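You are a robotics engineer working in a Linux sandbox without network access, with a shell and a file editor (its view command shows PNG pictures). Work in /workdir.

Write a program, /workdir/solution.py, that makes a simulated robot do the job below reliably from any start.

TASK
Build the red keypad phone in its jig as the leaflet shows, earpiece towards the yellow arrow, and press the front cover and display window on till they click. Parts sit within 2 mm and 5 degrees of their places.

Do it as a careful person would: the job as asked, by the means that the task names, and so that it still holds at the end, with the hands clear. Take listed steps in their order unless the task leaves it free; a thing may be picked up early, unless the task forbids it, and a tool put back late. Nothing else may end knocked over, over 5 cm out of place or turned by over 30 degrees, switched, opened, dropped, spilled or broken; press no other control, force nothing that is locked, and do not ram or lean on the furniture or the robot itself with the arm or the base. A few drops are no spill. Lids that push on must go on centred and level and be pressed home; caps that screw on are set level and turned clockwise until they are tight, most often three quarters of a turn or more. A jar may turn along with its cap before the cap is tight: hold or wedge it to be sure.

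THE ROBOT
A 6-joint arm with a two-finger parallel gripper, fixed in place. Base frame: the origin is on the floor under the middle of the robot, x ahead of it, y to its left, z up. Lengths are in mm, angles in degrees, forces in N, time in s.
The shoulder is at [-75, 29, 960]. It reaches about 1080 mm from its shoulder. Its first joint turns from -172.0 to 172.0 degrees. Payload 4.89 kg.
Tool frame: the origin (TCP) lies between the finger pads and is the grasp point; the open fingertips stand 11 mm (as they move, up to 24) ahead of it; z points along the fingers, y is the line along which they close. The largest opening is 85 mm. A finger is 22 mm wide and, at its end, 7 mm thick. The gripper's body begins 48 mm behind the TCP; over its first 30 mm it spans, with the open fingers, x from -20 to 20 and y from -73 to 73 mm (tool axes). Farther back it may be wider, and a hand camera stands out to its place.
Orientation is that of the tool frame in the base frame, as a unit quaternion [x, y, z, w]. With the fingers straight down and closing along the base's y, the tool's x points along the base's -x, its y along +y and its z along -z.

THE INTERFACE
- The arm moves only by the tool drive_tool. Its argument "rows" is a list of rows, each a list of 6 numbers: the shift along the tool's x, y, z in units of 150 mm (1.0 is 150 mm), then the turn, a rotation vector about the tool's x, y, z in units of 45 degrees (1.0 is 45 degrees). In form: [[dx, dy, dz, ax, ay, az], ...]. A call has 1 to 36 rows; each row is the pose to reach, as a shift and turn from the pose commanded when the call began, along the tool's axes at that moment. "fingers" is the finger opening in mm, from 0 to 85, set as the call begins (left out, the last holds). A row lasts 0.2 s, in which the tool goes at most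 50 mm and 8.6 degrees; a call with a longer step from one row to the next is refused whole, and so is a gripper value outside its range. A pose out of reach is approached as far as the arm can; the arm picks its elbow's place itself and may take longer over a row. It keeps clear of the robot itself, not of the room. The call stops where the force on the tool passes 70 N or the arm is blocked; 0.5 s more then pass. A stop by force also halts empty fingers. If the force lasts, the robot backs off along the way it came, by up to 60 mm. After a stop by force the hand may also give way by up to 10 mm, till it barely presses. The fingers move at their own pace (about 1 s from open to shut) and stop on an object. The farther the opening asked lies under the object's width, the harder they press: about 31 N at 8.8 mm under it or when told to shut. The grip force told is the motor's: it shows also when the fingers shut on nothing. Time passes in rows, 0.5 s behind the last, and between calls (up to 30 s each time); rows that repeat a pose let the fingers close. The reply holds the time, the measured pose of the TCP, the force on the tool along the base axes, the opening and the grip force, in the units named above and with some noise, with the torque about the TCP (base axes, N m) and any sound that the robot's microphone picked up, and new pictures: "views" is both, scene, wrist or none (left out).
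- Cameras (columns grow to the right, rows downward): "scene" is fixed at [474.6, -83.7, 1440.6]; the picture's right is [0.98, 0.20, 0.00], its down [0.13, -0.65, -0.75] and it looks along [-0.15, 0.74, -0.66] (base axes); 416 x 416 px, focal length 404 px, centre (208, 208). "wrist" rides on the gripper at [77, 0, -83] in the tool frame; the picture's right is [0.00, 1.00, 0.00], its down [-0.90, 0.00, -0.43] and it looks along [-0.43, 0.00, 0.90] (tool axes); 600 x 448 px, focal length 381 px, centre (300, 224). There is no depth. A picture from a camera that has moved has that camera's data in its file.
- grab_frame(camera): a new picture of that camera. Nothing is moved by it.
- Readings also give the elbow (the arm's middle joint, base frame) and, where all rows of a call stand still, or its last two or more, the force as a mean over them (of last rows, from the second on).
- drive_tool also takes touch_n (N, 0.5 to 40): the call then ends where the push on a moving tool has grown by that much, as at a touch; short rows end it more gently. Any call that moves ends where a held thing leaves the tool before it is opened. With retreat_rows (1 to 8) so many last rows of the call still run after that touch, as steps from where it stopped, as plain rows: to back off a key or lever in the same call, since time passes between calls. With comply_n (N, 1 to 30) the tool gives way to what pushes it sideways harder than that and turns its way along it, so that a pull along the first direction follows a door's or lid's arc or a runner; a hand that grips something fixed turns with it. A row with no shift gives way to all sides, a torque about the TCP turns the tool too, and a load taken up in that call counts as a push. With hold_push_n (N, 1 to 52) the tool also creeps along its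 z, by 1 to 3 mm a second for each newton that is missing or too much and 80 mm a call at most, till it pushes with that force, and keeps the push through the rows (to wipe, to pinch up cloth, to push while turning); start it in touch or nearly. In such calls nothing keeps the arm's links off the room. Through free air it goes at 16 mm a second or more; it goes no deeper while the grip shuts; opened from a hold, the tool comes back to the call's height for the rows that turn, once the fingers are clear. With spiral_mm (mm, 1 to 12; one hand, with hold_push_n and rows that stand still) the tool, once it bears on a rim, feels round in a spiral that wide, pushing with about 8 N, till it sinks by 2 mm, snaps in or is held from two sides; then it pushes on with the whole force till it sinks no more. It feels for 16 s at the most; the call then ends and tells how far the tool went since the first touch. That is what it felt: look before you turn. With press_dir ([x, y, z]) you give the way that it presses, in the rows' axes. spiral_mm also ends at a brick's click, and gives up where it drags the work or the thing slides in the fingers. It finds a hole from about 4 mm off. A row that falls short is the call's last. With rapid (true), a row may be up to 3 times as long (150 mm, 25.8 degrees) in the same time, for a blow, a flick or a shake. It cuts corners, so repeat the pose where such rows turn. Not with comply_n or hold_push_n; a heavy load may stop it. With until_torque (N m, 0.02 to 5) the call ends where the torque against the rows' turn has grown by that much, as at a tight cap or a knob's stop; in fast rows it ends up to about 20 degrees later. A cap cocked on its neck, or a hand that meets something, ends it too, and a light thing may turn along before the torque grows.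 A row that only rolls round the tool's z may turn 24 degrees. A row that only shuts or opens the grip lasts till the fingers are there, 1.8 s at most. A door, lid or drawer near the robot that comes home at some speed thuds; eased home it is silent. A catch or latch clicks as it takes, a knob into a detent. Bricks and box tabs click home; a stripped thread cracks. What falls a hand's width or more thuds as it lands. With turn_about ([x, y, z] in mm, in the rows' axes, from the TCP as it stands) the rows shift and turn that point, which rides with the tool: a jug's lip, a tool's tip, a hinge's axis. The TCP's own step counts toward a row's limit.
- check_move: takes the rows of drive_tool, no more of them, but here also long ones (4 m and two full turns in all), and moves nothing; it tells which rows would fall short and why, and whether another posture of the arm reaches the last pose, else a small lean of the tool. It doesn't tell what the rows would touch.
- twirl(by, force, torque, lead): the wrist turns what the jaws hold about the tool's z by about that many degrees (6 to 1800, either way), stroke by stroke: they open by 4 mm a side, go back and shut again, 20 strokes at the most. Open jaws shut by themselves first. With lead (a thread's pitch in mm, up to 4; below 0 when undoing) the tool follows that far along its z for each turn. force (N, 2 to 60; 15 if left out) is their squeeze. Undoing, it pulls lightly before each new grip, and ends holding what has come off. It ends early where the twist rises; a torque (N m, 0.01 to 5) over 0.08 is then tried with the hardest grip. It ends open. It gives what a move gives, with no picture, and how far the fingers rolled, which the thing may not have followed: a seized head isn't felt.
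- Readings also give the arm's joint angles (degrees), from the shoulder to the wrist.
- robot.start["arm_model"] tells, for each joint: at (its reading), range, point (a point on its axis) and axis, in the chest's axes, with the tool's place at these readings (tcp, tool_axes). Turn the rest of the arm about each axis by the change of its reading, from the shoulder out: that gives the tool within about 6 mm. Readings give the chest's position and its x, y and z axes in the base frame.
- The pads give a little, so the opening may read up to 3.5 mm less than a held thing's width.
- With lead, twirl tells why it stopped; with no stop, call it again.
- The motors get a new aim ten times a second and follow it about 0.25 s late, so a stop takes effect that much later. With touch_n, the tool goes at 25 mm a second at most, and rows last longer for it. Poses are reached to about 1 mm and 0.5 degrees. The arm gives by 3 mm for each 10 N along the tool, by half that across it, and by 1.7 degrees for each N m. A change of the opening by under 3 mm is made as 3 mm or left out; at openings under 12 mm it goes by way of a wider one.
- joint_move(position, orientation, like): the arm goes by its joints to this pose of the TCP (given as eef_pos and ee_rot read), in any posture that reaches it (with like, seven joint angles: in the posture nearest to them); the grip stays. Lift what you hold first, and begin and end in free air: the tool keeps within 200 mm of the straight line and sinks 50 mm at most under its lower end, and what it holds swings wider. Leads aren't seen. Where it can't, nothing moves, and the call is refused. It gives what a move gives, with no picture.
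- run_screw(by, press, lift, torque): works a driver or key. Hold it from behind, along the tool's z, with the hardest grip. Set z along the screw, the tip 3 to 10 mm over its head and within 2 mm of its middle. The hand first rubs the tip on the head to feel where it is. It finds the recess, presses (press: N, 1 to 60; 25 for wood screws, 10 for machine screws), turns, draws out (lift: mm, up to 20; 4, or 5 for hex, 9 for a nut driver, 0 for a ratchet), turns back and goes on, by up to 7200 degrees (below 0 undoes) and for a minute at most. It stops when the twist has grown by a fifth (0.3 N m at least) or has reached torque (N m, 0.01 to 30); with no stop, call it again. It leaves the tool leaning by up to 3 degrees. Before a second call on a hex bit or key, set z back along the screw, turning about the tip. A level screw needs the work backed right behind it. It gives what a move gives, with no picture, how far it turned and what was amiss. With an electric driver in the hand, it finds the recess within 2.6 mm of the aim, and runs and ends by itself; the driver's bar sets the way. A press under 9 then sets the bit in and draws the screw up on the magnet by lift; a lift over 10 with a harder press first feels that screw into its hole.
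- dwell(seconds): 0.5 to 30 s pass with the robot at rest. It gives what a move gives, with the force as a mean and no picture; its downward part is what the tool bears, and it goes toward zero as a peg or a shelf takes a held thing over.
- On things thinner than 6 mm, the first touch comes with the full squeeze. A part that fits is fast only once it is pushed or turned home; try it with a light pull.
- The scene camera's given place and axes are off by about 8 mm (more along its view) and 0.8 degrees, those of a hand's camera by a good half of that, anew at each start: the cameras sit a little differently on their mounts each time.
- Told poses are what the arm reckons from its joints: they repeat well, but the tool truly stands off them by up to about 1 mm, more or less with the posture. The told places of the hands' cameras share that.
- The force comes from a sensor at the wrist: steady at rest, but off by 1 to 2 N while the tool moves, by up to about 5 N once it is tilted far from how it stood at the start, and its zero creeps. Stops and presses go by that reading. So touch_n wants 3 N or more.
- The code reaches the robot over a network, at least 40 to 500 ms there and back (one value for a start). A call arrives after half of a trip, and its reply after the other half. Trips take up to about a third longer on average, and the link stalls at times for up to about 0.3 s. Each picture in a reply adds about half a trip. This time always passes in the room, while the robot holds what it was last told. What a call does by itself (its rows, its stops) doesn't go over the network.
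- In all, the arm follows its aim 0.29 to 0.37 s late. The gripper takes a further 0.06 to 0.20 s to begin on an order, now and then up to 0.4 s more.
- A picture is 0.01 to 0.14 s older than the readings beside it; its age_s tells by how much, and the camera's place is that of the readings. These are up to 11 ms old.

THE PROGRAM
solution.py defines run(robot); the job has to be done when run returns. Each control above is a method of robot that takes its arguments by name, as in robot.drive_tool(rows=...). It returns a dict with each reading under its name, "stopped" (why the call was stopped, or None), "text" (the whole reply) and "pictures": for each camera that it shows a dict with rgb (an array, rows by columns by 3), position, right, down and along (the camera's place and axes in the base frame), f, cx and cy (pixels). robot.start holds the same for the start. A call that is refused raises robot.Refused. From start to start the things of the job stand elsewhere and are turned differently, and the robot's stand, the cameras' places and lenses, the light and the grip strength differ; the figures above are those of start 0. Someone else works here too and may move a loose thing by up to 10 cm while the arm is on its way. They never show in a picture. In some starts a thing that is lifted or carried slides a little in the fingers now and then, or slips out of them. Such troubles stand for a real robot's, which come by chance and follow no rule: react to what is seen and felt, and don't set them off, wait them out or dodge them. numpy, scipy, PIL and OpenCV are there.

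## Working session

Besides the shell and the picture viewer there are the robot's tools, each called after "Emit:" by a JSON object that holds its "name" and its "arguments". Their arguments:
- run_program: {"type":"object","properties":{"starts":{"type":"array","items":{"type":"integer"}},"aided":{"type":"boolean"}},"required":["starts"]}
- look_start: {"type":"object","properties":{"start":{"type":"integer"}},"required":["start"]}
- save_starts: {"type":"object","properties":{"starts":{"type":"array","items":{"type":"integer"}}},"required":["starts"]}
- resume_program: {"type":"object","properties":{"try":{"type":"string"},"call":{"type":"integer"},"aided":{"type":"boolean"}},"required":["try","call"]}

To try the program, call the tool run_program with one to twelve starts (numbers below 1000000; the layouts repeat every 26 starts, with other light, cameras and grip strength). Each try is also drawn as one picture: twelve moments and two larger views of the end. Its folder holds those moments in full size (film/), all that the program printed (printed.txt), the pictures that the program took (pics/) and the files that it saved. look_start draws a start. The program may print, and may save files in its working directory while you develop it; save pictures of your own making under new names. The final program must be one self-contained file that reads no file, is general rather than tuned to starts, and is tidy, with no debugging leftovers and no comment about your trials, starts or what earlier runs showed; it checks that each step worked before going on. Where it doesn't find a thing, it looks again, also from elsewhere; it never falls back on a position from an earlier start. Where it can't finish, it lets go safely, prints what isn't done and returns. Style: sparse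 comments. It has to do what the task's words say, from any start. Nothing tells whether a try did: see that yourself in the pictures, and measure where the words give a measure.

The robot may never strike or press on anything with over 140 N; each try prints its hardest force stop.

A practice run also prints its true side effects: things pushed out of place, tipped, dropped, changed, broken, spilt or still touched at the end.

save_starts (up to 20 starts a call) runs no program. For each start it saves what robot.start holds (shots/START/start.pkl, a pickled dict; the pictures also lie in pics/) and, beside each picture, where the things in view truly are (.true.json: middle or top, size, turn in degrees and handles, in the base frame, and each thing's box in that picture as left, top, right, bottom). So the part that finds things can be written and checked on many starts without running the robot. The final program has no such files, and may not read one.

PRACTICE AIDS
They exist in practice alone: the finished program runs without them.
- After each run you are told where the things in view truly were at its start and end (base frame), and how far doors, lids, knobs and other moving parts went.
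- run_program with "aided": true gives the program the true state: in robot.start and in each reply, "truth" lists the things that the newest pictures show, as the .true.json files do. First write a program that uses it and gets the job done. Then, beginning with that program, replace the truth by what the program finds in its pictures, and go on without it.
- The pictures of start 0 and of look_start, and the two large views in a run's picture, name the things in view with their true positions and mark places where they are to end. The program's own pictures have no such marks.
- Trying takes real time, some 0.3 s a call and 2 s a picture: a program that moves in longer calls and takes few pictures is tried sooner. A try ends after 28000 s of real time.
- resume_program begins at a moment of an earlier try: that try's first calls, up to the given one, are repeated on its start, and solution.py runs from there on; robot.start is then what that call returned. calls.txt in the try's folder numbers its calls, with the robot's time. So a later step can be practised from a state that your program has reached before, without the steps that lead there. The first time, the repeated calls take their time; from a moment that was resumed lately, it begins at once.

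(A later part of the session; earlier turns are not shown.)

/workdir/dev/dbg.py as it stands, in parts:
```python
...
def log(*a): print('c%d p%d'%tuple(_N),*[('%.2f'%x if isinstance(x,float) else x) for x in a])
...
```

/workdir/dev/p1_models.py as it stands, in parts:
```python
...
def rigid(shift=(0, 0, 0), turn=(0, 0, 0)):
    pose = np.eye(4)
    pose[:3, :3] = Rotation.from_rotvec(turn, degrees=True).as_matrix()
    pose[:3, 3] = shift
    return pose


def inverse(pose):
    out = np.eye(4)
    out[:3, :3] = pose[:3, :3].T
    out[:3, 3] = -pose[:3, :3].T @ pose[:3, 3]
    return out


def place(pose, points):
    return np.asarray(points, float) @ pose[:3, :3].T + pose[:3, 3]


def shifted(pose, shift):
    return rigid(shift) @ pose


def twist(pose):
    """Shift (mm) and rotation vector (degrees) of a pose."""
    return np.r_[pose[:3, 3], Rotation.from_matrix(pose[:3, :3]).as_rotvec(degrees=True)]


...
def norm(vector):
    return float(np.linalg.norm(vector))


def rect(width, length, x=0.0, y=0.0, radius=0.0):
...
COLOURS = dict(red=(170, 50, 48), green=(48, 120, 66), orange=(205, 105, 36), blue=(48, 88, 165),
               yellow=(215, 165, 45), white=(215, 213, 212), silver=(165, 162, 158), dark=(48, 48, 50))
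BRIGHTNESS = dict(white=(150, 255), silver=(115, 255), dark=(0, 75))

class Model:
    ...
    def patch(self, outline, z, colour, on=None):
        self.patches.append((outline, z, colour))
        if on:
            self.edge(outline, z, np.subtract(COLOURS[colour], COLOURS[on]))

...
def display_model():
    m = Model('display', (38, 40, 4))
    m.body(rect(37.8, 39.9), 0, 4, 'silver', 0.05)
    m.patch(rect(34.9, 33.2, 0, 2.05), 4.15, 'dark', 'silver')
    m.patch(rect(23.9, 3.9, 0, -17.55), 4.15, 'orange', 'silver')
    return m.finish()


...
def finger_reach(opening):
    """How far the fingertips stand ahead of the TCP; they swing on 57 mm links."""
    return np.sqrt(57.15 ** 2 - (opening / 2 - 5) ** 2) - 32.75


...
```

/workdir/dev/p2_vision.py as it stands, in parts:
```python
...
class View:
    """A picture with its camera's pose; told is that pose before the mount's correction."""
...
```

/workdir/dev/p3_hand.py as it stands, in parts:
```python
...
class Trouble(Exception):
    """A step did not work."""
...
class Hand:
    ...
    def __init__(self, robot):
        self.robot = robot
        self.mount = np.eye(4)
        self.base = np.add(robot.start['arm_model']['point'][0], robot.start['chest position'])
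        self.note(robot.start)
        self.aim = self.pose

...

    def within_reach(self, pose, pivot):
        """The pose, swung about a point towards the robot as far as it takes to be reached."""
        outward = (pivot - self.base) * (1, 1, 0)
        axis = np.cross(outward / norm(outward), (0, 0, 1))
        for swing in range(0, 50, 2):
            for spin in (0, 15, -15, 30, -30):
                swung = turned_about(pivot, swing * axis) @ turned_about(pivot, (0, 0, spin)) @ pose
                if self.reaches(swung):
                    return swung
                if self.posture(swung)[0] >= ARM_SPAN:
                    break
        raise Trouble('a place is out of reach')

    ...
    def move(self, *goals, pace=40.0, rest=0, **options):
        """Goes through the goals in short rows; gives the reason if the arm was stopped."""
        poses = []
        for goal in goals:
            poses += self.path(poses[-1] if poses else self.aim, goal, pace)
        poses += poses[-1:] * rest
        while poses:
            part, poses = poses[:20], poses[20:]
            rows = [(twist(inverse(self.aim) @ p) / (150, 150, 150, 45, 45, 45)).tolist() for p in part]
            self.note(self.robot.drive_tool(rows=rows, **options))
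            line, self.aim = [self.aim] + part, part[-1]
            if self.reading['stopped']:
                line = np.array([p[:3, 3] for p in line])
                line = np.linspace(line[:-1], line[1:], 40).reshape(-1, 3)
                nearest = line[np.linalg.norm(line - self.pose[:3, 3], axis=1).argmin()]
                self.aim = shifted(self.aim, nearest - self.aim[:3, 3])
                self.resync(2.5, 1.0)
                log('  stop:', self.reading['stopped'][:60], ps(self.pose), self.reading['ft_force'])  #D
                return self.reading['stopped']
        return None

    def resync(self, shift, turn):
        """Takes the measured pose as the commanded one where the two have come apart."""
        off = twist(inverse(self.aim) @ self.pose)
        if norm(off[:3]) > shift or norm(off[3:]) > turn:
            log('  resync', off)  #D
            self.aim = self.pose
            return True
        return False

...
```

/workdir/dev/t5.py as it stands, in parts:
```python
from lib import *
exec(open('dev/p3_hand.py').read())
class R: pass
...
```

```bash
cd /workdir; grep -v -E " reg | base |Traceback|File|\^\^" runs/012_start1/printed.txt | cut -c1-170 | sed -e 's/stopped in row \([0-9]*\): the force on the tool changed by as much */T/' 
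```

```text
c0 p0 scene 0.71 [ 527.76  735.08  760.00 |  0.00 -0.00  -44.09]
c2 p1 jig 0.79 [ 537.73  736.09  749.18 |  0.84 -0.05  -45.14] s0.76 c0.89 v0.77
c2 p1 arrow [0.9903419017791748, 0.0113906254991889]
c6 p2   stop: Ta [ 537.20  736.60  777.30 |  0.09 -0.21 -135.23] [-0.1, -0.2, 1.3]
c21 p9    [ 537.73  736.09  749.18 |  0.84 -0.06  -45.14] s0.76 c0.89 v0.77
c21 p9    [ 536.77  736.09  748.91 |  0.42 -0.13  -45.08] s0.74 c0.98 v0.75
c21 p9    [ 538.00  736.45  748.63 |  0.16 -0.20  -45.06] s0.73 c0.96 v0.82
c21 p9    [ 536.65  737.29  749.07 |  0.06 -0.21  -45.01] s0.77 c0.96 v0.81
c21 p9    [ 535.88  736.42  749.44 |  0.32 -0.24  -45.11] s0.72 c0.96 v0.79
c21 p9    [ 537.81  736.87  748.83 |  0.56 -0.10  -45.23] s0.71 c0.97 v0.77
c21 p9    [ 538.12  734.87  749.12 |  0.37 -0.02  -45.05] s0.76 c0.98 v0.78
c21 p9    [ 538.60  733.90  749.44 |  0.23  0.20  -45.03] s0.78 c0.97 v0.75
c21 p9    [ 537.54  734.86  749.07 |  0.25  0.15  -45.06] s0.72 c0.94 v0.77
c21 p9 mount [-1.46  2.71 -3.64  0.22  0.18  0.07] [ 537.89  735.66  753.06 |  0.19  0.01  -45.08] 0.86 touch 753.11
c21 p9 == back shell
c27 p12   hits [(0.67, [-110.0, -39.0, -7.0]), (0.67, [-108.0, -35.0, -12.0]), (0.65, [-109.0, -35.0, -12.0]), (0.64, [-107.0, -39.0, -7.0]), (0.35, [-111.0, -62.0, -12.0
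c31 p14   inspect [ 434.02  786.06  745.72 |  0.12 -0.32  -48.27] s0.64 c0.76 v0.99
c33 p15   before [ 434.05  786.09  745.95 |  0.13 -0.12  -48.26] s0.64 c0.68 v0.99
c38 p15   grip False 54.00 17.90 high -0.54
c39 p16   gripped [ 433.91  786.08  745.96 |  0.08 -0.06  -48.26] s0.62 c0.67 v0.96 [ 0.05  0.07 -0.32  0.05  0.25 -0.24]
c42 p17   held [ 0.   -0.    0.02  0.03  0.06 -0.01] s0.62 c0.64 v0.96 off [ 0.34  0.34 13.97 -0.18  0.17 -0.23]
c44 p18   held [-0.   -0.01 -0.01 -0.09  0.05  0.  ] s0.63 c0.64 v0.96 off [ 0.1  -0.03  6.63 -0.03 -0.17  0.27]
c45 p18   down False [ 0.09 -0.24 -0.33 -0.23 -0.18  0.35] [0.0, 0.0, 3.0]
c46 p19   held [ 0.    0.03  0.03  0.1   0.01 -0.02] s0.63 c0.63 v0.96 off [ 0.09 -0.11 -0.1  -0.04 -0.07  0.23]
c52 p21   CHECK [-0.04 -0.14 -0.15 -0.27 -0.08  0.23] s0.65 c0.72 v0.99
c54 p21   stop: T[ 537.60  735.50  778.90 |  0.00 -0.00 -134.97] [0.1, 0.3, 1.6]
c54 p21   PAT -0.34
c55 p21 == battery
c55 p21   hits [(0.88, [-267.0, 28.0, -0.0]), (0.57, [-210.0, -59.0, 0.0]), (0.43, [-29.0, -50.0, 0.0]), (0.4, [32.0, 46.0, -0.0]), (0.39, [212.0, 131.0, -0.0])]
c59 p23   inspect [ 368.43  943.97  752.97 | -0.17  0.19  -59.15] s0.76 c0.96 v1.00
c59 p23   staging -90 -24
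c61 p24   before [ 368.87  943.86  753.04 |  0.21  0.08  -59.22] s0.75 c0.97 v1.00
c64 p24   grip False 36.10 17.00 high -0.47
c65 p25   gripped [ 370.33  944.79  753.07 |  0.34  0.06  -58.74] s0.69 c0.96 v0.81 [-1.55 -0.01  0.27 -0.19 -0.55 -0.37]
c68 p25   stop: T[ 419.40  616.20  766.60 |  0.06 23.59 -135.48] [1.2, 1.5, 0.7]
c74 p27   inspect [ 431.44  628.76  740.54 |  0.19 -0.03  -45.20] s0.72 c0.96 v1.00
c76 p28   before [ 431.54  628.58  740.82 |  0.03 -0.03  -45.14] s0.67 c0.95 v1.00
c80 p28   grip False 52.10 18.20 high -0.02
c81 p29   gripped [ 431.23  628.88  740.81 |  0.08 -0.06  -45.20] s0.71 c0.86 v0.85 [-0.43  0.25  0.26  0.08  0.26  0.25]
c84 p30   held [ 0.07  0.01 -0.02 -0.04  0.19  0.09] s0.74 c0.83 v0.85 off [-0.17 -0.08 11.5  -0.1   0.12  0.2 ]
c86 p31   held [-0.1  -0.    0.01  0.09  0.42 -0.03] s0.75 c0.81 v0.85 off [ 0.32  0.26  5.17 -0.01  0.53 -0.3 ]
c88 p32   held [ 0.   -0.   -0.    0.03  0.16 -0.03] s0.76 c0.83 v0.85 off [ 0.23  0.2   5.17 -0.57  1.49  0.17]
c89 p32   stop: Ta [ 529.10  725.30  778.90 |  0.71  0.82  -44.42] [0.3, 0.2, 0.8]
c89 p32   down True [ 0.43  0.09  1.07 -0.55  1.34  0.23] [0.3, 0.2, 0.8]
c90 p33   held [-0.02 -0.01 -0.02  0.02  0.03  0.03] s0.76 c0.80 v0.85 off [ 0.13  0.34  0.98 -0.53  1.56  0.13]
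c96 p35   CHECK [ 0.3   0.46  0.16  0.95 -0.29  0.21] s0.72 c0.94 v1.00
c98 p35   stop: T[ 528.80  725.90  784.30 |  0.06 -0.15  -44.52] [-0.2, 0.4, 1.4]
c98 p35   PAT -0.23
c99 p35 == aerial block
c99 p35   hits [(0.45, [-285.0, -46.0, 0.0]), (0.3, [-278.0, -48.0, 0.0]), (0.11, [101.0, -70.0, 0.0]), (0.11, [-25.0, 105.0, -0.0]), (0.11, [348.0, -0.0, 0.0])]
c103 p37   inspect [ 303.85  906.17  752.04 |  2.01 -0.96  121.07] s0.66 c0.68 v1.00
c103 p37   staging -90 -8
c105 p38   before [ 304.23  905.44  752.65 | -0.04 -0.00  -59.13] s0.71 c0.48 v1.00
c108 p38   grip False 25.80 16.90 high -0.09
c109 p39   gripped [ 304.48  905.63  752.65 | -0.03 -0.02  -58.87] s0.71 c0.47 v0.89 [-0.59 -0.   -0.03 -0.12 -0.06 -0.37]
c112 p39   stop: T[ 425.90  624.10  766.60 | -0.37  7.90 -135.69] [0.3, 0.5, 0.6]
c118 p41   inspect [ 431.46  629.43  740.45 |  0.08  0.07  134.45] s0.65 c0.78 v1.00
c120 p42   before [ 431.49  629.27  740.81 | -0.00  0.01  -45.47] s0.62 c0.71 v1.00
c123 p42   grip False 11.00 17.60 high -0.61
c124 p43   gripped [ 431.06  629.59  740.82 | -0.01  0.02  -45.67] s0.58 c0.14 v0.76 [-0.18  0.06 -0.24 -0.03  0.18  0.05]
c127 p44   held [-0.   -0.01  0.02 -0.01  0.27 -0.07] s0.56 c0.16 v0.76 off [ 0.08  0.44 12.36 -0.01  0.44 -0.02]
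c129 p45   held [ 0.01  0.01  0.02 -0.02  0.12  0.09] s0.58 c0.28 v0.76 off [-0.27 -0.14  6.44 -0.1  -0.13  0.06]
c131 p46   held [ 0.01 -0.    0.02 -0.02  0.08  0.01] s0.57 c0.23 v0.76 off [-0.22 -0.05  6.46  0.19 -0.44  0.04]
c132 p46   stop: Ta [ 505.50  695.90  785.10 | -0.20 -0.79  -44.41] [0.4, 0.2, 1.0]
c132 p46   down True [ 0.13 -0.25  3.66  0.12 -0.48  0.25] [0.4, 0.2, 1.0]
c133 p47   held [ 0.01  0.01  0.02 -0.02  0.06  0.04] s0.58 c0.29 v0.76 off [ 0.12 -0.06  3.79  0.14 -0.38  0.13]
c139 p49   CHECK [ 0.16  0.73 -0.02  3.6  -0.01 -0.11] s0.73 c0.60 v1.00
c141 p49   stop: T[ 506.20  696.70  784.10 |  0.11 -0.04  -44.92] [0.5, 0.1, 1.4]
c141 p49   PAT -0.40
c142 p49 == loudspeaker
c142 p49   hits [(0.95, [261.0, -68.0, 0.0]), (0.52, [21.0, 64.0, -0.0]), (0.49, [-20.0, 64.0, -0.0]), (0.43, [217.0, -15.0, 0.0]), (0.3, [-293.0, -82.0, 0.0])]
c147 p51   inspect [ 673.75  502.06  752.02 | -0.87 -0.27    0.00] s0.75 c0.95 v1.00
c149 p52   before [ 673.35  502.30  752.64 | -0.00 -0.02  -45.08] s0.76 c0.90 v1.00
c152 p52   grip False 19.80 17.70 high 0.28
c153 p53   gripped [ 673.50  502.16  752.64 |  0.04 -0.08  -45.08] s0.69 c0.74 v1.00 [ 0.02  0.08 -0.25  0.06  0.05 -0.23]
c156 p54   held [ 0.03 -0.01  0.03 -0.05 -0.38  0.3 ] s0.65 c0.68 v1.00 off [ 0.31  0.37 12.26  0.01 -0.41  0.  ]
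c158 p55   held [ 0.01  0.02  0.04 -0.06 -0.34  0.02] s0.63 c0.70 v1.00 off [ 0.1   0.21  5.5  -0.35 -0.35 -0.  ]
c159 p55   down False [ 0.02  0.15  3.21 -0.42 -0.4   0.08] [0.2, 0.2, 0.4]
c160 p56   held [-0.01  0.    0.03 -0.07 -0.2  -0.  ] s0.62 c0.72 v1.00 off [ 0.14  0.22  3.43 -0.42 -0.56 -0.  ]
c166 p58   CHECK [ 0.03  0.08  0.33 -0.02  0.08 -0.  ] s0.83 c0.98 v1.00
c168 p58   stop: T[ 552.90  761.70  784.30 |  0.04  0.11  135.23] [0.1, -0.1, 1.1]
c168 p58   PAT -0.27
c169 p58 == shaker motor
c169 p58   hits [(0.55, [248.0, -117.0, 0.0]), (0.32, [-293.0, -79.0, 0.0]), (0.31, [214.0, -27.0, 0.0]), (0.27, [-263.0, 29.0, -0.0]), (0.25, [-19.0, 74.0, -0.0])]
c173 p60   inspect [ 631.05  476.58  751.88 | -0.90  1.42  120.94] s0.67 c0.75 v1.00
c175 p61   before [ 630.45  476.89  752.58 |  0.00 -0.01  -59.20] s0.66 c0.82 v1.00
c179 p61   grip False 16.00 17.00 high -0.50
c180 p62   gripped [ 631.17  476.74  752.59 |  0.01 -0.09  -60.12] s0.59 c0.70 v0.75 [-0.04 -0.   -0.33 -0.17 -0.1   0.5 ]
c182 p62   resync [-0.05  0.47  0.25 -0.1  -0.25  2.1 ]
c182 p62   stop: stopped in row 11: the held thing left the tool; the command [ 575.80  708.70  807.10 | -0.06  0.15  133.59] [0.4, -0.4, 0.4]
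c182 p62 cpu 51.64
    try: _run(_Count(robot))
    job.fit_part(step)
    self.put_in(step, self.take(step.model, pose, grip, step.span))
    self.carry(held, shifted(seat, (0, 0, step.hover + 7)))
    hand.travel(*way, goal @ inverse(held), pace=30, rest=1)
    raise Trouble('the arm was stopped: ' + stopped)
<run_path>.Trouble: the arm was stopped: stopped in row 11: the held thing left the tool; the commanded pose is now the measured one
```

```bash
cd /workdir
python - <<'EOF'
s=open('dev/p3_hand.py').read()
a=s.index("    def resync(")
s=s[:a]+'''    def resync(self, shift, turn, share=0.0):
        """Takes the measured pose as the commanded one where the two have come apart."""
        off = twist(inverse(self.aim) @ self.pose)
        apart = norm(off[:3]) > shift or norm(off[3:]) > turn
        if apart: log('  resync', off)  #D
        self.aim = self.pose if apart else self.aim @ rigid(share * off[:3], share * off[3:])
        return apart

    def travel(self, *goals, rest=1, **options):
        """A move through free air that has to arrive."""
        for _ in range(3):
            stopped = self.move(*goals, rest=rest, **options)
            if stopped and 'left the tool' not in stopped:
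                raise Trouble('the arm was stopped: ' + stopped)
            if not stopped and not self.resync(2.0, 0.8, 0.25):
                return
            goals = goals[-1:]
        if norm(self.pose[:3, 3] - goals[-1][:3, 3]) > 5:
            raise Trouble('the arm fell short of a pose')

    def rise(self, height, **options):
        self.travel(self.within_reach(shifted(self.aim, (0, 0, height))), **options)

    def lower(self, distance, force=3.5, pace=1.5):
        """Straight down by so much, or until a touch; tells whether it touched."""
        return self.move(shifted(self.aim, (0, 0, -distance)), pace=pace, rest=1, touch_n=force) is not None

    def grip(self, width):
        self.move(self.aim, rest=1, fingers=width - 2.8)
        self.holding = self.reading['grip_force'] > 4 and self.opening > width - 1.5
        return self.holding

    def let_go(self):
        self.holding = False
        self.move(self.aim, rest=1, fingers=min(self.opening + 4, 85))
        self.rise(16, pace=6)

    def look(self):
        picture = self.robot.grab_frame(camera='wrist')['pictures']['wrist']
        return View(picture, self.mount, self.opening)


'''
s=s.replace("""                return self.reading['stopped']
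        return None
""","""            if self.holding and self.reading['grip_force'] < 3:
                self.holding = False
                raise Trouble('it slipped out of the fingers')
            if self.reading['stopped']:
                return self.reading['stopped']
        return None
""")
s=s.replace("        self.mount = np.eye(4)\n","        self.mount = np.eye(4)\n        self.holding = False\n")
s=s.replace('''    def within_reach(self, pose, pivot):
        """The pose, swung about a point towards the robot as far as it takes to be reached."""
''','''    def within_reach(self, pose, pivot=None):
        """The pose, swung about a point towards the robot as far as it takes to be reached."""
        pivot = place(pose, (0, 0, 22)) if pivot is None else pivot
''')
open('dev/p3_hand.py','w').write(s)
s=open('dev/p1_models.py').read()
s=s.replace("silver=(165, 162, 158), dark=(48, 48, 50))","silver=(165, 162, 158), dark=(48, 48, 50),\n               glass=(50, 53, 58))")
s=s.replace("dark=(0, 75))","dark=(0, 75), glass=(0, 135))")
s=s.replace("m.patch(rect(34.9, 33.2, 0, 2.05), 4.15, 'dark', 'silver')","m.patch(rect(34.9, 33.2, 0, 2.05), 4.15, 'glass', 'silver')")
s=s.replace("    return np.sqrt(57.15 ** 2 - (opening / 2 - 5) ** 2) - 32.75","    return np.sqrt(57.15 ** 2 - (opening / 2 - 7) ** 2) - 33.0")
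open('dev/p1_models.py','w').write(s)
import numpy as np
for w in (0,10,20,40,54,60,85): print(w,np.sqrt(57.15**2-(w/2-5)**2)-32.75,np.sqrt(57.15**2-(w/2-7)**2)-33.0,np.sqrt(57.15**2-(w/2-6.3)**2)-32.9)
EOF
```

```text
0 24.18085718659082 23.719683532262415 23.901694516977223
10 24.4 24.114993653155558 24.235212435064945
20 24.18085718659082 24.07120552432724 24.130101700768513
40 22.39637340750523 22.65179691618232 22.583623710064217
54 19.99582921900081 20.536179355646965 20.36943307376192
60 18.641852467098325 19.317516187219745 19.104158487567126
85 10.376239112633044 11.78696797060502 11.32309916774264
```

```bash
cd /workdir && ls && ls dev runs && cat dev/build.sh dev/resume.sh && cat dev/p1_models.py
```

```text
bp.py
dev
pics
runs
shots
solution.py
start0
tab.py
dev:
ba.py
base.py
build.sh
cal0.pkl
db0.pkl
dbg.py
e1.py
e2.py
e3.py
geo.py
lib.py
mont.py
ortho.py
p1_models.py
p2_vision.py
p3_hand.py
p4_job.py
resume.sh
sweep.py
t1.py
t2.py
t3.py
t4.py
t5.py
x1.py

runs:
002_start1
004_start0
005_start0
006_start3
007_start0
008_start0
009_start0
010_start0
011_start0
012_start0
012_start1
#!/bin/bash
# dev/build.sh [final]
cd /workdir
if [ "$1" = final ]; then cat dev/p[1-9]_*.py | grep -v '  #D$' > solution.py; else cat dev/p[1-9]_*.py dev/dbg.py > solution.py; fi
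python -m pyflakes solution.py 2>/dev/null; python -c "import ast;ast.parse(open('solution.py').read())"; wc -l solution.py
#!/bin/bash
# dev/resume.sh runs/NNN_startS STEP [exp.py defining go(job,k)]
cd /workdir
cat dev/p[1-9]_*.py dev/dbg.py > solution.py
if [ -n "$3" ]; then cat $3 >> solution.py; else printf 'def go(job,k):\n    for step in STEPS[k:]: job.fit_part(step)\n' >> solution.py; fi
printf "def run(robot):\n    go(restore(robot,'/workdir/$1/state$2.pkl'),$2)\n" >> solution.py
python -c "import pickle;print('call',pickle.load(open('$1/state$2.pkl','rb'))['call'])"
"""Builds the keypad phone in its jig, guided by the wrist camera."""
from collections import namedtuple

import cv2
import numpy as np
from scipy.optimize import least_squares
from scipy.spatial.transform import Rotation

# ---------------------------------------------------------------- geometry


def frame(x=0.0, y=0.0, z=0.0, yaw=0.0):
    return rigid((x, y, z), (0, 0, yaw))


def rigid(shift=(0, 0, 0), turn=(0, 0, 0)):
    pose = np.eye(4)
    pose[:3, :3] = Rotation.from_rotvec(turn, degrees=True).as_matrix()
    pose[:3, 3] = shift
    return pose


def inverse(pose):
    out = np.eye(4)
    out[:3, :3] = pose[:3, :3].T
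    out[:3, 3] = -pose[:3, :3].T @ pose[:3, 3]
    return out


def place(pose, points):
    return np.asarray(points, float) @ pose[:3, :3].T + pose[:3, 3]


def shifted(pose, shift):
    return rigid(shift) @ pose


def twist(pose):
    """Shift (mm) and rotation vector (degrees) of a pose."""
    return np.r_[pose[:3, 3], Rotation.from_matrix(pose[:3, :3]).as_rotvec(degrees=True)]


def adjoint(pose):
    """Carries a small twist from a pose's own axes to its parent's."""
    axes = pose[:3, :3]
    return np.block([[axes, np.radians(np.cross(pose[:3, 3], axes.T).T)], [np.zeros((3, 3)), axes]])


def yaw_of(pose):
    return np.degrees(np.arctan2(pose[1, 0], pose[0, 0]))


def tilt_of(pose):
    return np.degrees(np.arccos(np.clip(pose[2, 2], -1, 1)))


def wrap(angle):
    return (angle + 180.0) % 360.0 - 180.0


def norm(vector):
    return float(np.linalg.norm(vector))


def rect(width, length, x=0.0, y=0.0, radius=0.0):
    points = []
    for k, (sx, sy) in enumerate(((1, 1), (-1, 1), (-1, -1), (1, -1))):
        for a in np.radians(90 * k + np.linspace(0, 90, 6 if radius else 1)):
            points.append((x + sx * (width / 2 - radius) + radius * np.cos(a),
                           y + sy * (length / 2 - radius) + radius * np.sin(a)))
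    return np.array(points)


def disc(radius, x=0.0, y=0.0, sides=24):
    a = np.linspace(0, 2 * np.pi, sides, endpoint=False)
    return np.c_[x + radius * np.cos(a), y + radius * np.sin(a)]


# ------------------------------------------------------------------ models

COLOURS = dict(red=(170, 50, 48), green=(48, 120, 66), orange=(205, 105, 36), blue=(48, 88, 165),
               yellow=(215, 165, 45), white=(215, 213, 212), silver=(165, 162, 158), dark=(48, 48, 50),
               glass=(50, 53, 58))
BRIGHTNESS = dict(white=(150, 255), silver=(115, 255), dark=(0, 75), glass=(0, 135))


class Model:
    """A thing as edges, convex blocks and coloured patches; origin mid-bottom, y to the earpiece."""

    def __init__(self, name, size, period=360):
        self.name, self.size, self.period = name, np.array(size, float), period
        self.ends, self.steps, self.upper, self.blocks, self.patches = [], [], [], [], []

    def edge(self, outline, z, step=(0, 0, 0), upper=True, closed=True):
        """step is the change of colour from the right of the edge to its left, where it is known."""
        corners = np.c_[outline, np.full(len(outline), z)]
        for a, b in list(zip(corners, np.roll(corners, -1, 0)))[:None if closed else -1]:
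            cuts = np.linspace(a, b, int(np.ceil(norm(b - a) / (2.5 + self.size.max() / 40))) + 1)
            for piece in zip(cuts, cuts[1:]):
                self.ends.append(piece)
                self.steps.append(np.array(step) / max(norm(step), 1e-9))
                self.upper.append(upper)

    def block(self, outline, low, high):
        side = np.roll(outline, -1, 0) - outline
        out = np.c_[side[:, 1], -side[:, 0]] / np.linalg.norm(side, axis=1, keepdims=True)
        normals = np.r_[np.c_[out, np.zeros(len(out))], [[0, 0, 1], [0, 0, -1]]]
        self.blocks.append((normals, np.r_[(out * outline).sum(1), high, -low], outline))

    def patch(self, outline, z, colour, on=None):
        self.patches.append((outline, z, colour))
        if on:
            self.edge(outline, z, np.subtract(COLOURS[colour], COLOURS[on]))

    def body(self, outline, low, high, colour, bevel=0.0):
        self.block(outline, low + bevel, high - bevel)
        self.patch(outline, high, colour)
        self.edge(outline, high - bevel)
        self.edge(outline, low + bevel, upper=False)

    def fence(self, width, length, x, y, low, high, thick):
        for s in (-1, 1):
            self.block(rect(thick, length, x + s * (width - thick) / 2, y), low, high)
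            self.block(rect(width, thick, x, y + s * (length - thick) / 2), low, high)

    def finish(self):
        self.ends, self.steps, self.upper = map(np.array, (self.ends, self.steps, self.upper))
        scale = 4
        half = np.ceil(self.size[:2] / 2 + 2)
        index = np.full((2 * scale * half[::-1]).astype(int), 255, np.uint8)
        for k, (outline, _, colour) in enumerate(self.patches):
            cv2.fillPoly(index, [np.round((outline + half) * scale).astype(np.int32)], k if colour else 255)
        spots, self.tints = [], []
        for tint in COLOURS:
            mask = np.isin(index, [k for k, p in enumerate(self.patches) if p[2] == tint])
            rows, cols = np.nonzero(cv2.erode(mask.astype(np.uint8), np.ones((3, 3))))
            count = min(len(rows), int(np.clip(len(rows) ** 0.5 / 5, 4, 30)))
            for i in np.random.default_rng(0).choice(len(rows), count, replace=False):
                spots.append((cols[i] / scale - half[0], rows[i] / scale - half[1],
                              self.patches[index[rows[i], cols[i]]][1]))
                self.tints.append(tint)
        self.spots = np.array(spots)
        return self


ARROW = np.array([(-11, 72.5), (11, 72.5), (0, 82.5)])


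def jig_model():
    m = Model('jig', (99, 169, 4))
    m.block(rect(99, 169), -12, -0.55)
    m.patch(rect(99, 169, radius=6), 0, 'white')
    m.edge(rect(99.3, 169.3, radius=6), -0.55)
    darker = np.subtract(COLOURS['dark'], COLOURS['white'])
    for sx in (-1, 1):
        for sy in (-1, 1):
            for w, l, x, y in ((8, 30, 31.5, 56.5), (15.3, 8, 19.85, 67.5)):
                m.block(rect(w - 0.4, l - 0.4, sx * x, sy * y), 0, 2.5)
                m.patch(rect(w, l, sx * x, sy * y), 2, 'dark')
            m.block(rect(5.6, 29.8, sx * 32.6, sy * 56.5), 0, 4.7)
            m.block(rect(17.6, 5.6, sx * 21, sy * 68.6), 0, 4.7)
            for z, line in ((0, ((35.4, 71.3), (12.2, 71.3), (12.2, 63.6), (27.6, 63.6), (27.6, 41.6),
                                 (35.4, 41.6), (35.4, 71.3))),
                            (4.7, ((29.8, 41.6), (35.4, 41.6), (35.4, 71.4), (12.2, 71.4), (12.2, 65.8)))):
                m.edge((np.array(line) * (sx, sy))[::sx * sy], z, darker, closed=False)
    m.patch(ARROW, 1.5, 'yellow')
    return m.finish()


def shell_model():
    m = Model('back shell', (54, 126, 8))
    m.patch(rect(54, 126, radius=9), 4, 'red')
    m.edge(rect(53.9, 125.9, radius=9), 7.7)
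    m.edge(rect(53.7, 125.8, radius=9), 0.25, upper=False)
    m.edge(rect(49.7, 121.7, radius=6.85), 7.9, (-1, -0.3, -0.3))
    m.block(rect(53.6, 125.7, radius=9), 0, 2)
    m.fence(53.6, 125.7, 0, 0, 0, 7.7, 1.95)
    for w, l, x, y in ((36, 52, 0, -14), (26, 11, 5, -51), (9, 16, 14, 29)):
        m.fence(w + 3.7, l + 3.7, x, y, 2, 4.7, 1.5)
        m.edge(rect(w + 3.7, l + 3.7, x, y), 4.7)
    m.edge(disc(11.85, -9, 29), 4.7)
    m.block(disc(11.85, -9, 29, 12), 2, 4.4)
    for r, x, y in ((2, 18, 50), (2, 22.2, -34), (3, -17, 52), (3, -17, -52)):
        m.block(disc(r, x, y, 8), 2, 8)
        m.edge(disc(r, x, y, 10), 8, (1, 0.3, 0.3))
    for y in (-52, 52):
        m.block(disc(1.4, -17, y, 6), 8, 13)
    return m.finish()


def battery_model():
    m = Model('battery', (36, 52, 5.4))
    m.body(rect(36, 51.7, 0, -0.15), 0, 5.4, 'white', 0.1)
    m.patch(rect(34.8, 4.7, 0, 23.3), 5.4, 'dark')
    m.edge(np.array([(-17, 20.6), (3, 20.6)]), 5.4, (-1, -1, -1), closed=False)
    for x in (5, 9, 13):
        m.patch(rect(2.4, 4, x, 23.4), 5.4, None)
    return m.finish()


def aerial_model():
    m = Model('aerial block', (26, 11, 5.4), 180)
    m.body(rect(25.8, 11), 0, 5.5, 'orange', 0.3)
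    for x in range(-10, 11, 4):
        m.patch(rect(1.7, 8, x), 5.55, None)
        m.edge(rect(1.7, 8, x), 5.55)
    return m.finish()


def speaker_model():
    m = Model('loudspeaker', (20, 20, 5.4), 0)
    m.block(disc(10), 0, 5.4)
    m.edge(disc(10), 0, upper=False)
    m.patch(disc(9.3), 5.5, 'silver', 'dark')
    m.patch(disc(7.6), 5.5, 'dark', 'silver')
    return m.finish()


def motor_model():
    m = Model('shaker motor', (9, 16, 5.4), 180)
    m.body(rect(8.9, 15.8), 0, 5.5, 'blue', 0.3)
    m.patch(rect(4.8, 10), 5.55, 'silver', 'blue')
    return m.finish()


def board_model():
    m = Model('circuit board', (48, 119, 4))
    m.body(rect(48, 119, radius=6), 0, 1.5, 'green')
    m.patch(rect(45.7, 47.7, 0, -23.5), 2.5, 'white')
    for w, l, x, y, tint in ((42, 44, 0, -23.5, 'white'), (38, 40, 0, 23.5, 'silver'), (15.6, 8, 2.1, 52.4, 'dark')):
        m.fence(w + 3.7, l + 3.7, x, y, 1.5, 4, 1.5)
        m.edge(rect(w + 3.7, l + 3.7, x, y), 4, np.subtract(COLOURS[tint], COLOURS['green']))
    m.patch(rect(19.3, 11.7, 2.1, 52.4), 4, None)
    for row in range(5):
        for x in (-13, 0, 13):
            m.edge(disc(3.05, x, -39.4 + 8.05 * row, 8), 1.6, (-1, -1, -1))
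    return m.finish()


def display_model():
    m = Model('display', (38, 40, 4))
    m.body(rect(37.8, 39.9), 0, 4, 'silver', 0.05)
    m.patch(rect(34.9, 33.2, 0, 2.05), 4.15, 'glass', 'silver')
    m.patch(rect(23.9, 3.9, 0, -17.55), 4.15, 'orange', 'silver')
    return m.finish()


def earpiece_model():
    m = Model('earpiece', (16, 8, 4), 180)
    m.body(rect(15.5, 7.8), 0, 4, 'silver', 0.15)
    m.patch(rect(11.9, 3.95), 4.25, 'dark', 'silver')
    return m.finish()


def keys_model():
    m = Model('key mat', (42, 44, 7.6))
    m.block(rect(41.4, 43.6), 0, 1.8)
    m.edge(rect(41.7, 43.8), 1.8)
    m.edge(rect(41.4, 43.8), 0, upper=False)
    m.block(rect(38.4, 40.4), 1.8, 7.2)
    for row in range(5):
        for x, top in ((-13.2, 'green'), (0, None), (13.2, 'red')):
            key = rect(12, 7.15, x, -16.7 + 8.35 * row)
            m.patch(key, 7.2, top if row == 4 else 'dark')
            m.edge(key, 7.2)
            if row < 4:
                m.patch(rect(5, 7, x, -16.7 + 8.35 * row), 7.2, None)
    return m.finish()


def cover_model():
    m = Model('front cover', (54, 126, 8.7))
    m.patch(rect(54, 126, radius=9), 8.7, 'red')
    m.edge(rect(54.1, 126.1, radius=9), 8.5)
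    m.edge(rect(53.6, 125.8, radius=9), 0.2, upper=False)
    m.fence(53.6, 125.8, 0, 0, 0.2, 8.5, 2)
    for w, l, x, y in ((54, 21.2, 0, 52.4), (54, 7.5, 0, 1.4), (54, 18.4, 0, -53.8),
                       (6.9, 126, 23.55, 0), (6.9, 126, -23.55, 0)):
        m.block(rect(w, l, x, y), 7.1, 8.5)
    for opening in (rect(34.4, 36.6, 0, 23.5), rect(40.2, 42.2, 0, -23.5)):
        m.patch(opening, 8.7, None)
        m.edge(opening, 8.55)
        m.edge(opening, 7.1, upper=False)
    m.patch(rect(14, 2, 0, 52.4), 8.7, None)
    m.edge(rect(14, 2, 0, 52.4), 8.7, (-1, 0, 0))
    m.patch(rect(32, 8, 0, -53), 8.7, None)
    return m.finish()


def window_model():
    m = Model('display window', (40, 42, 3), 180)
    m.fence(40, 42, 0, 0, 1.6, 3, 3.5)
    m.patch(rect(40, 42, radius=1.5), 3, 'dark')
    m.patch(rect(33, 35), 3, None)
    m.edge(rect(40, 42, radius=1.5), 3)
    m.edge(rect(40, 42, radius=1.5), 1.6, upper=False)
    m.edge(rect(33, 34.9), 3.1)
    return m.finish()


def finger_reach(opening):
    """How far the fingertips stand ahead of the TCP; they swing on 57 mm links."""
    return np.sqrt(57.15 ** 2 - (opening / 2 - 7) ** 2) - 33.0


def finger_model(opening):
    m = Model('fingers', (22, 85, 60))
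    tip = finger_reach(opening)
    for s in (-1, 1):
        m.block(rect(22.6, 7.6, 0, s * (opening / 2 + 3.5)), tip - 38, tip)
        m.block(rect(18, 13, 0, s * (opening / 2 + 9)), tip - 40, tip - 9)
        m.block(rect(30, 26, 0, s * (opening / 2 + 13)), tip - 70, tip - 33)
        m.block(rect(40, 60, 0, s * (opening / 2 + 42)), tip - 90, tip - 45)
    return m
```

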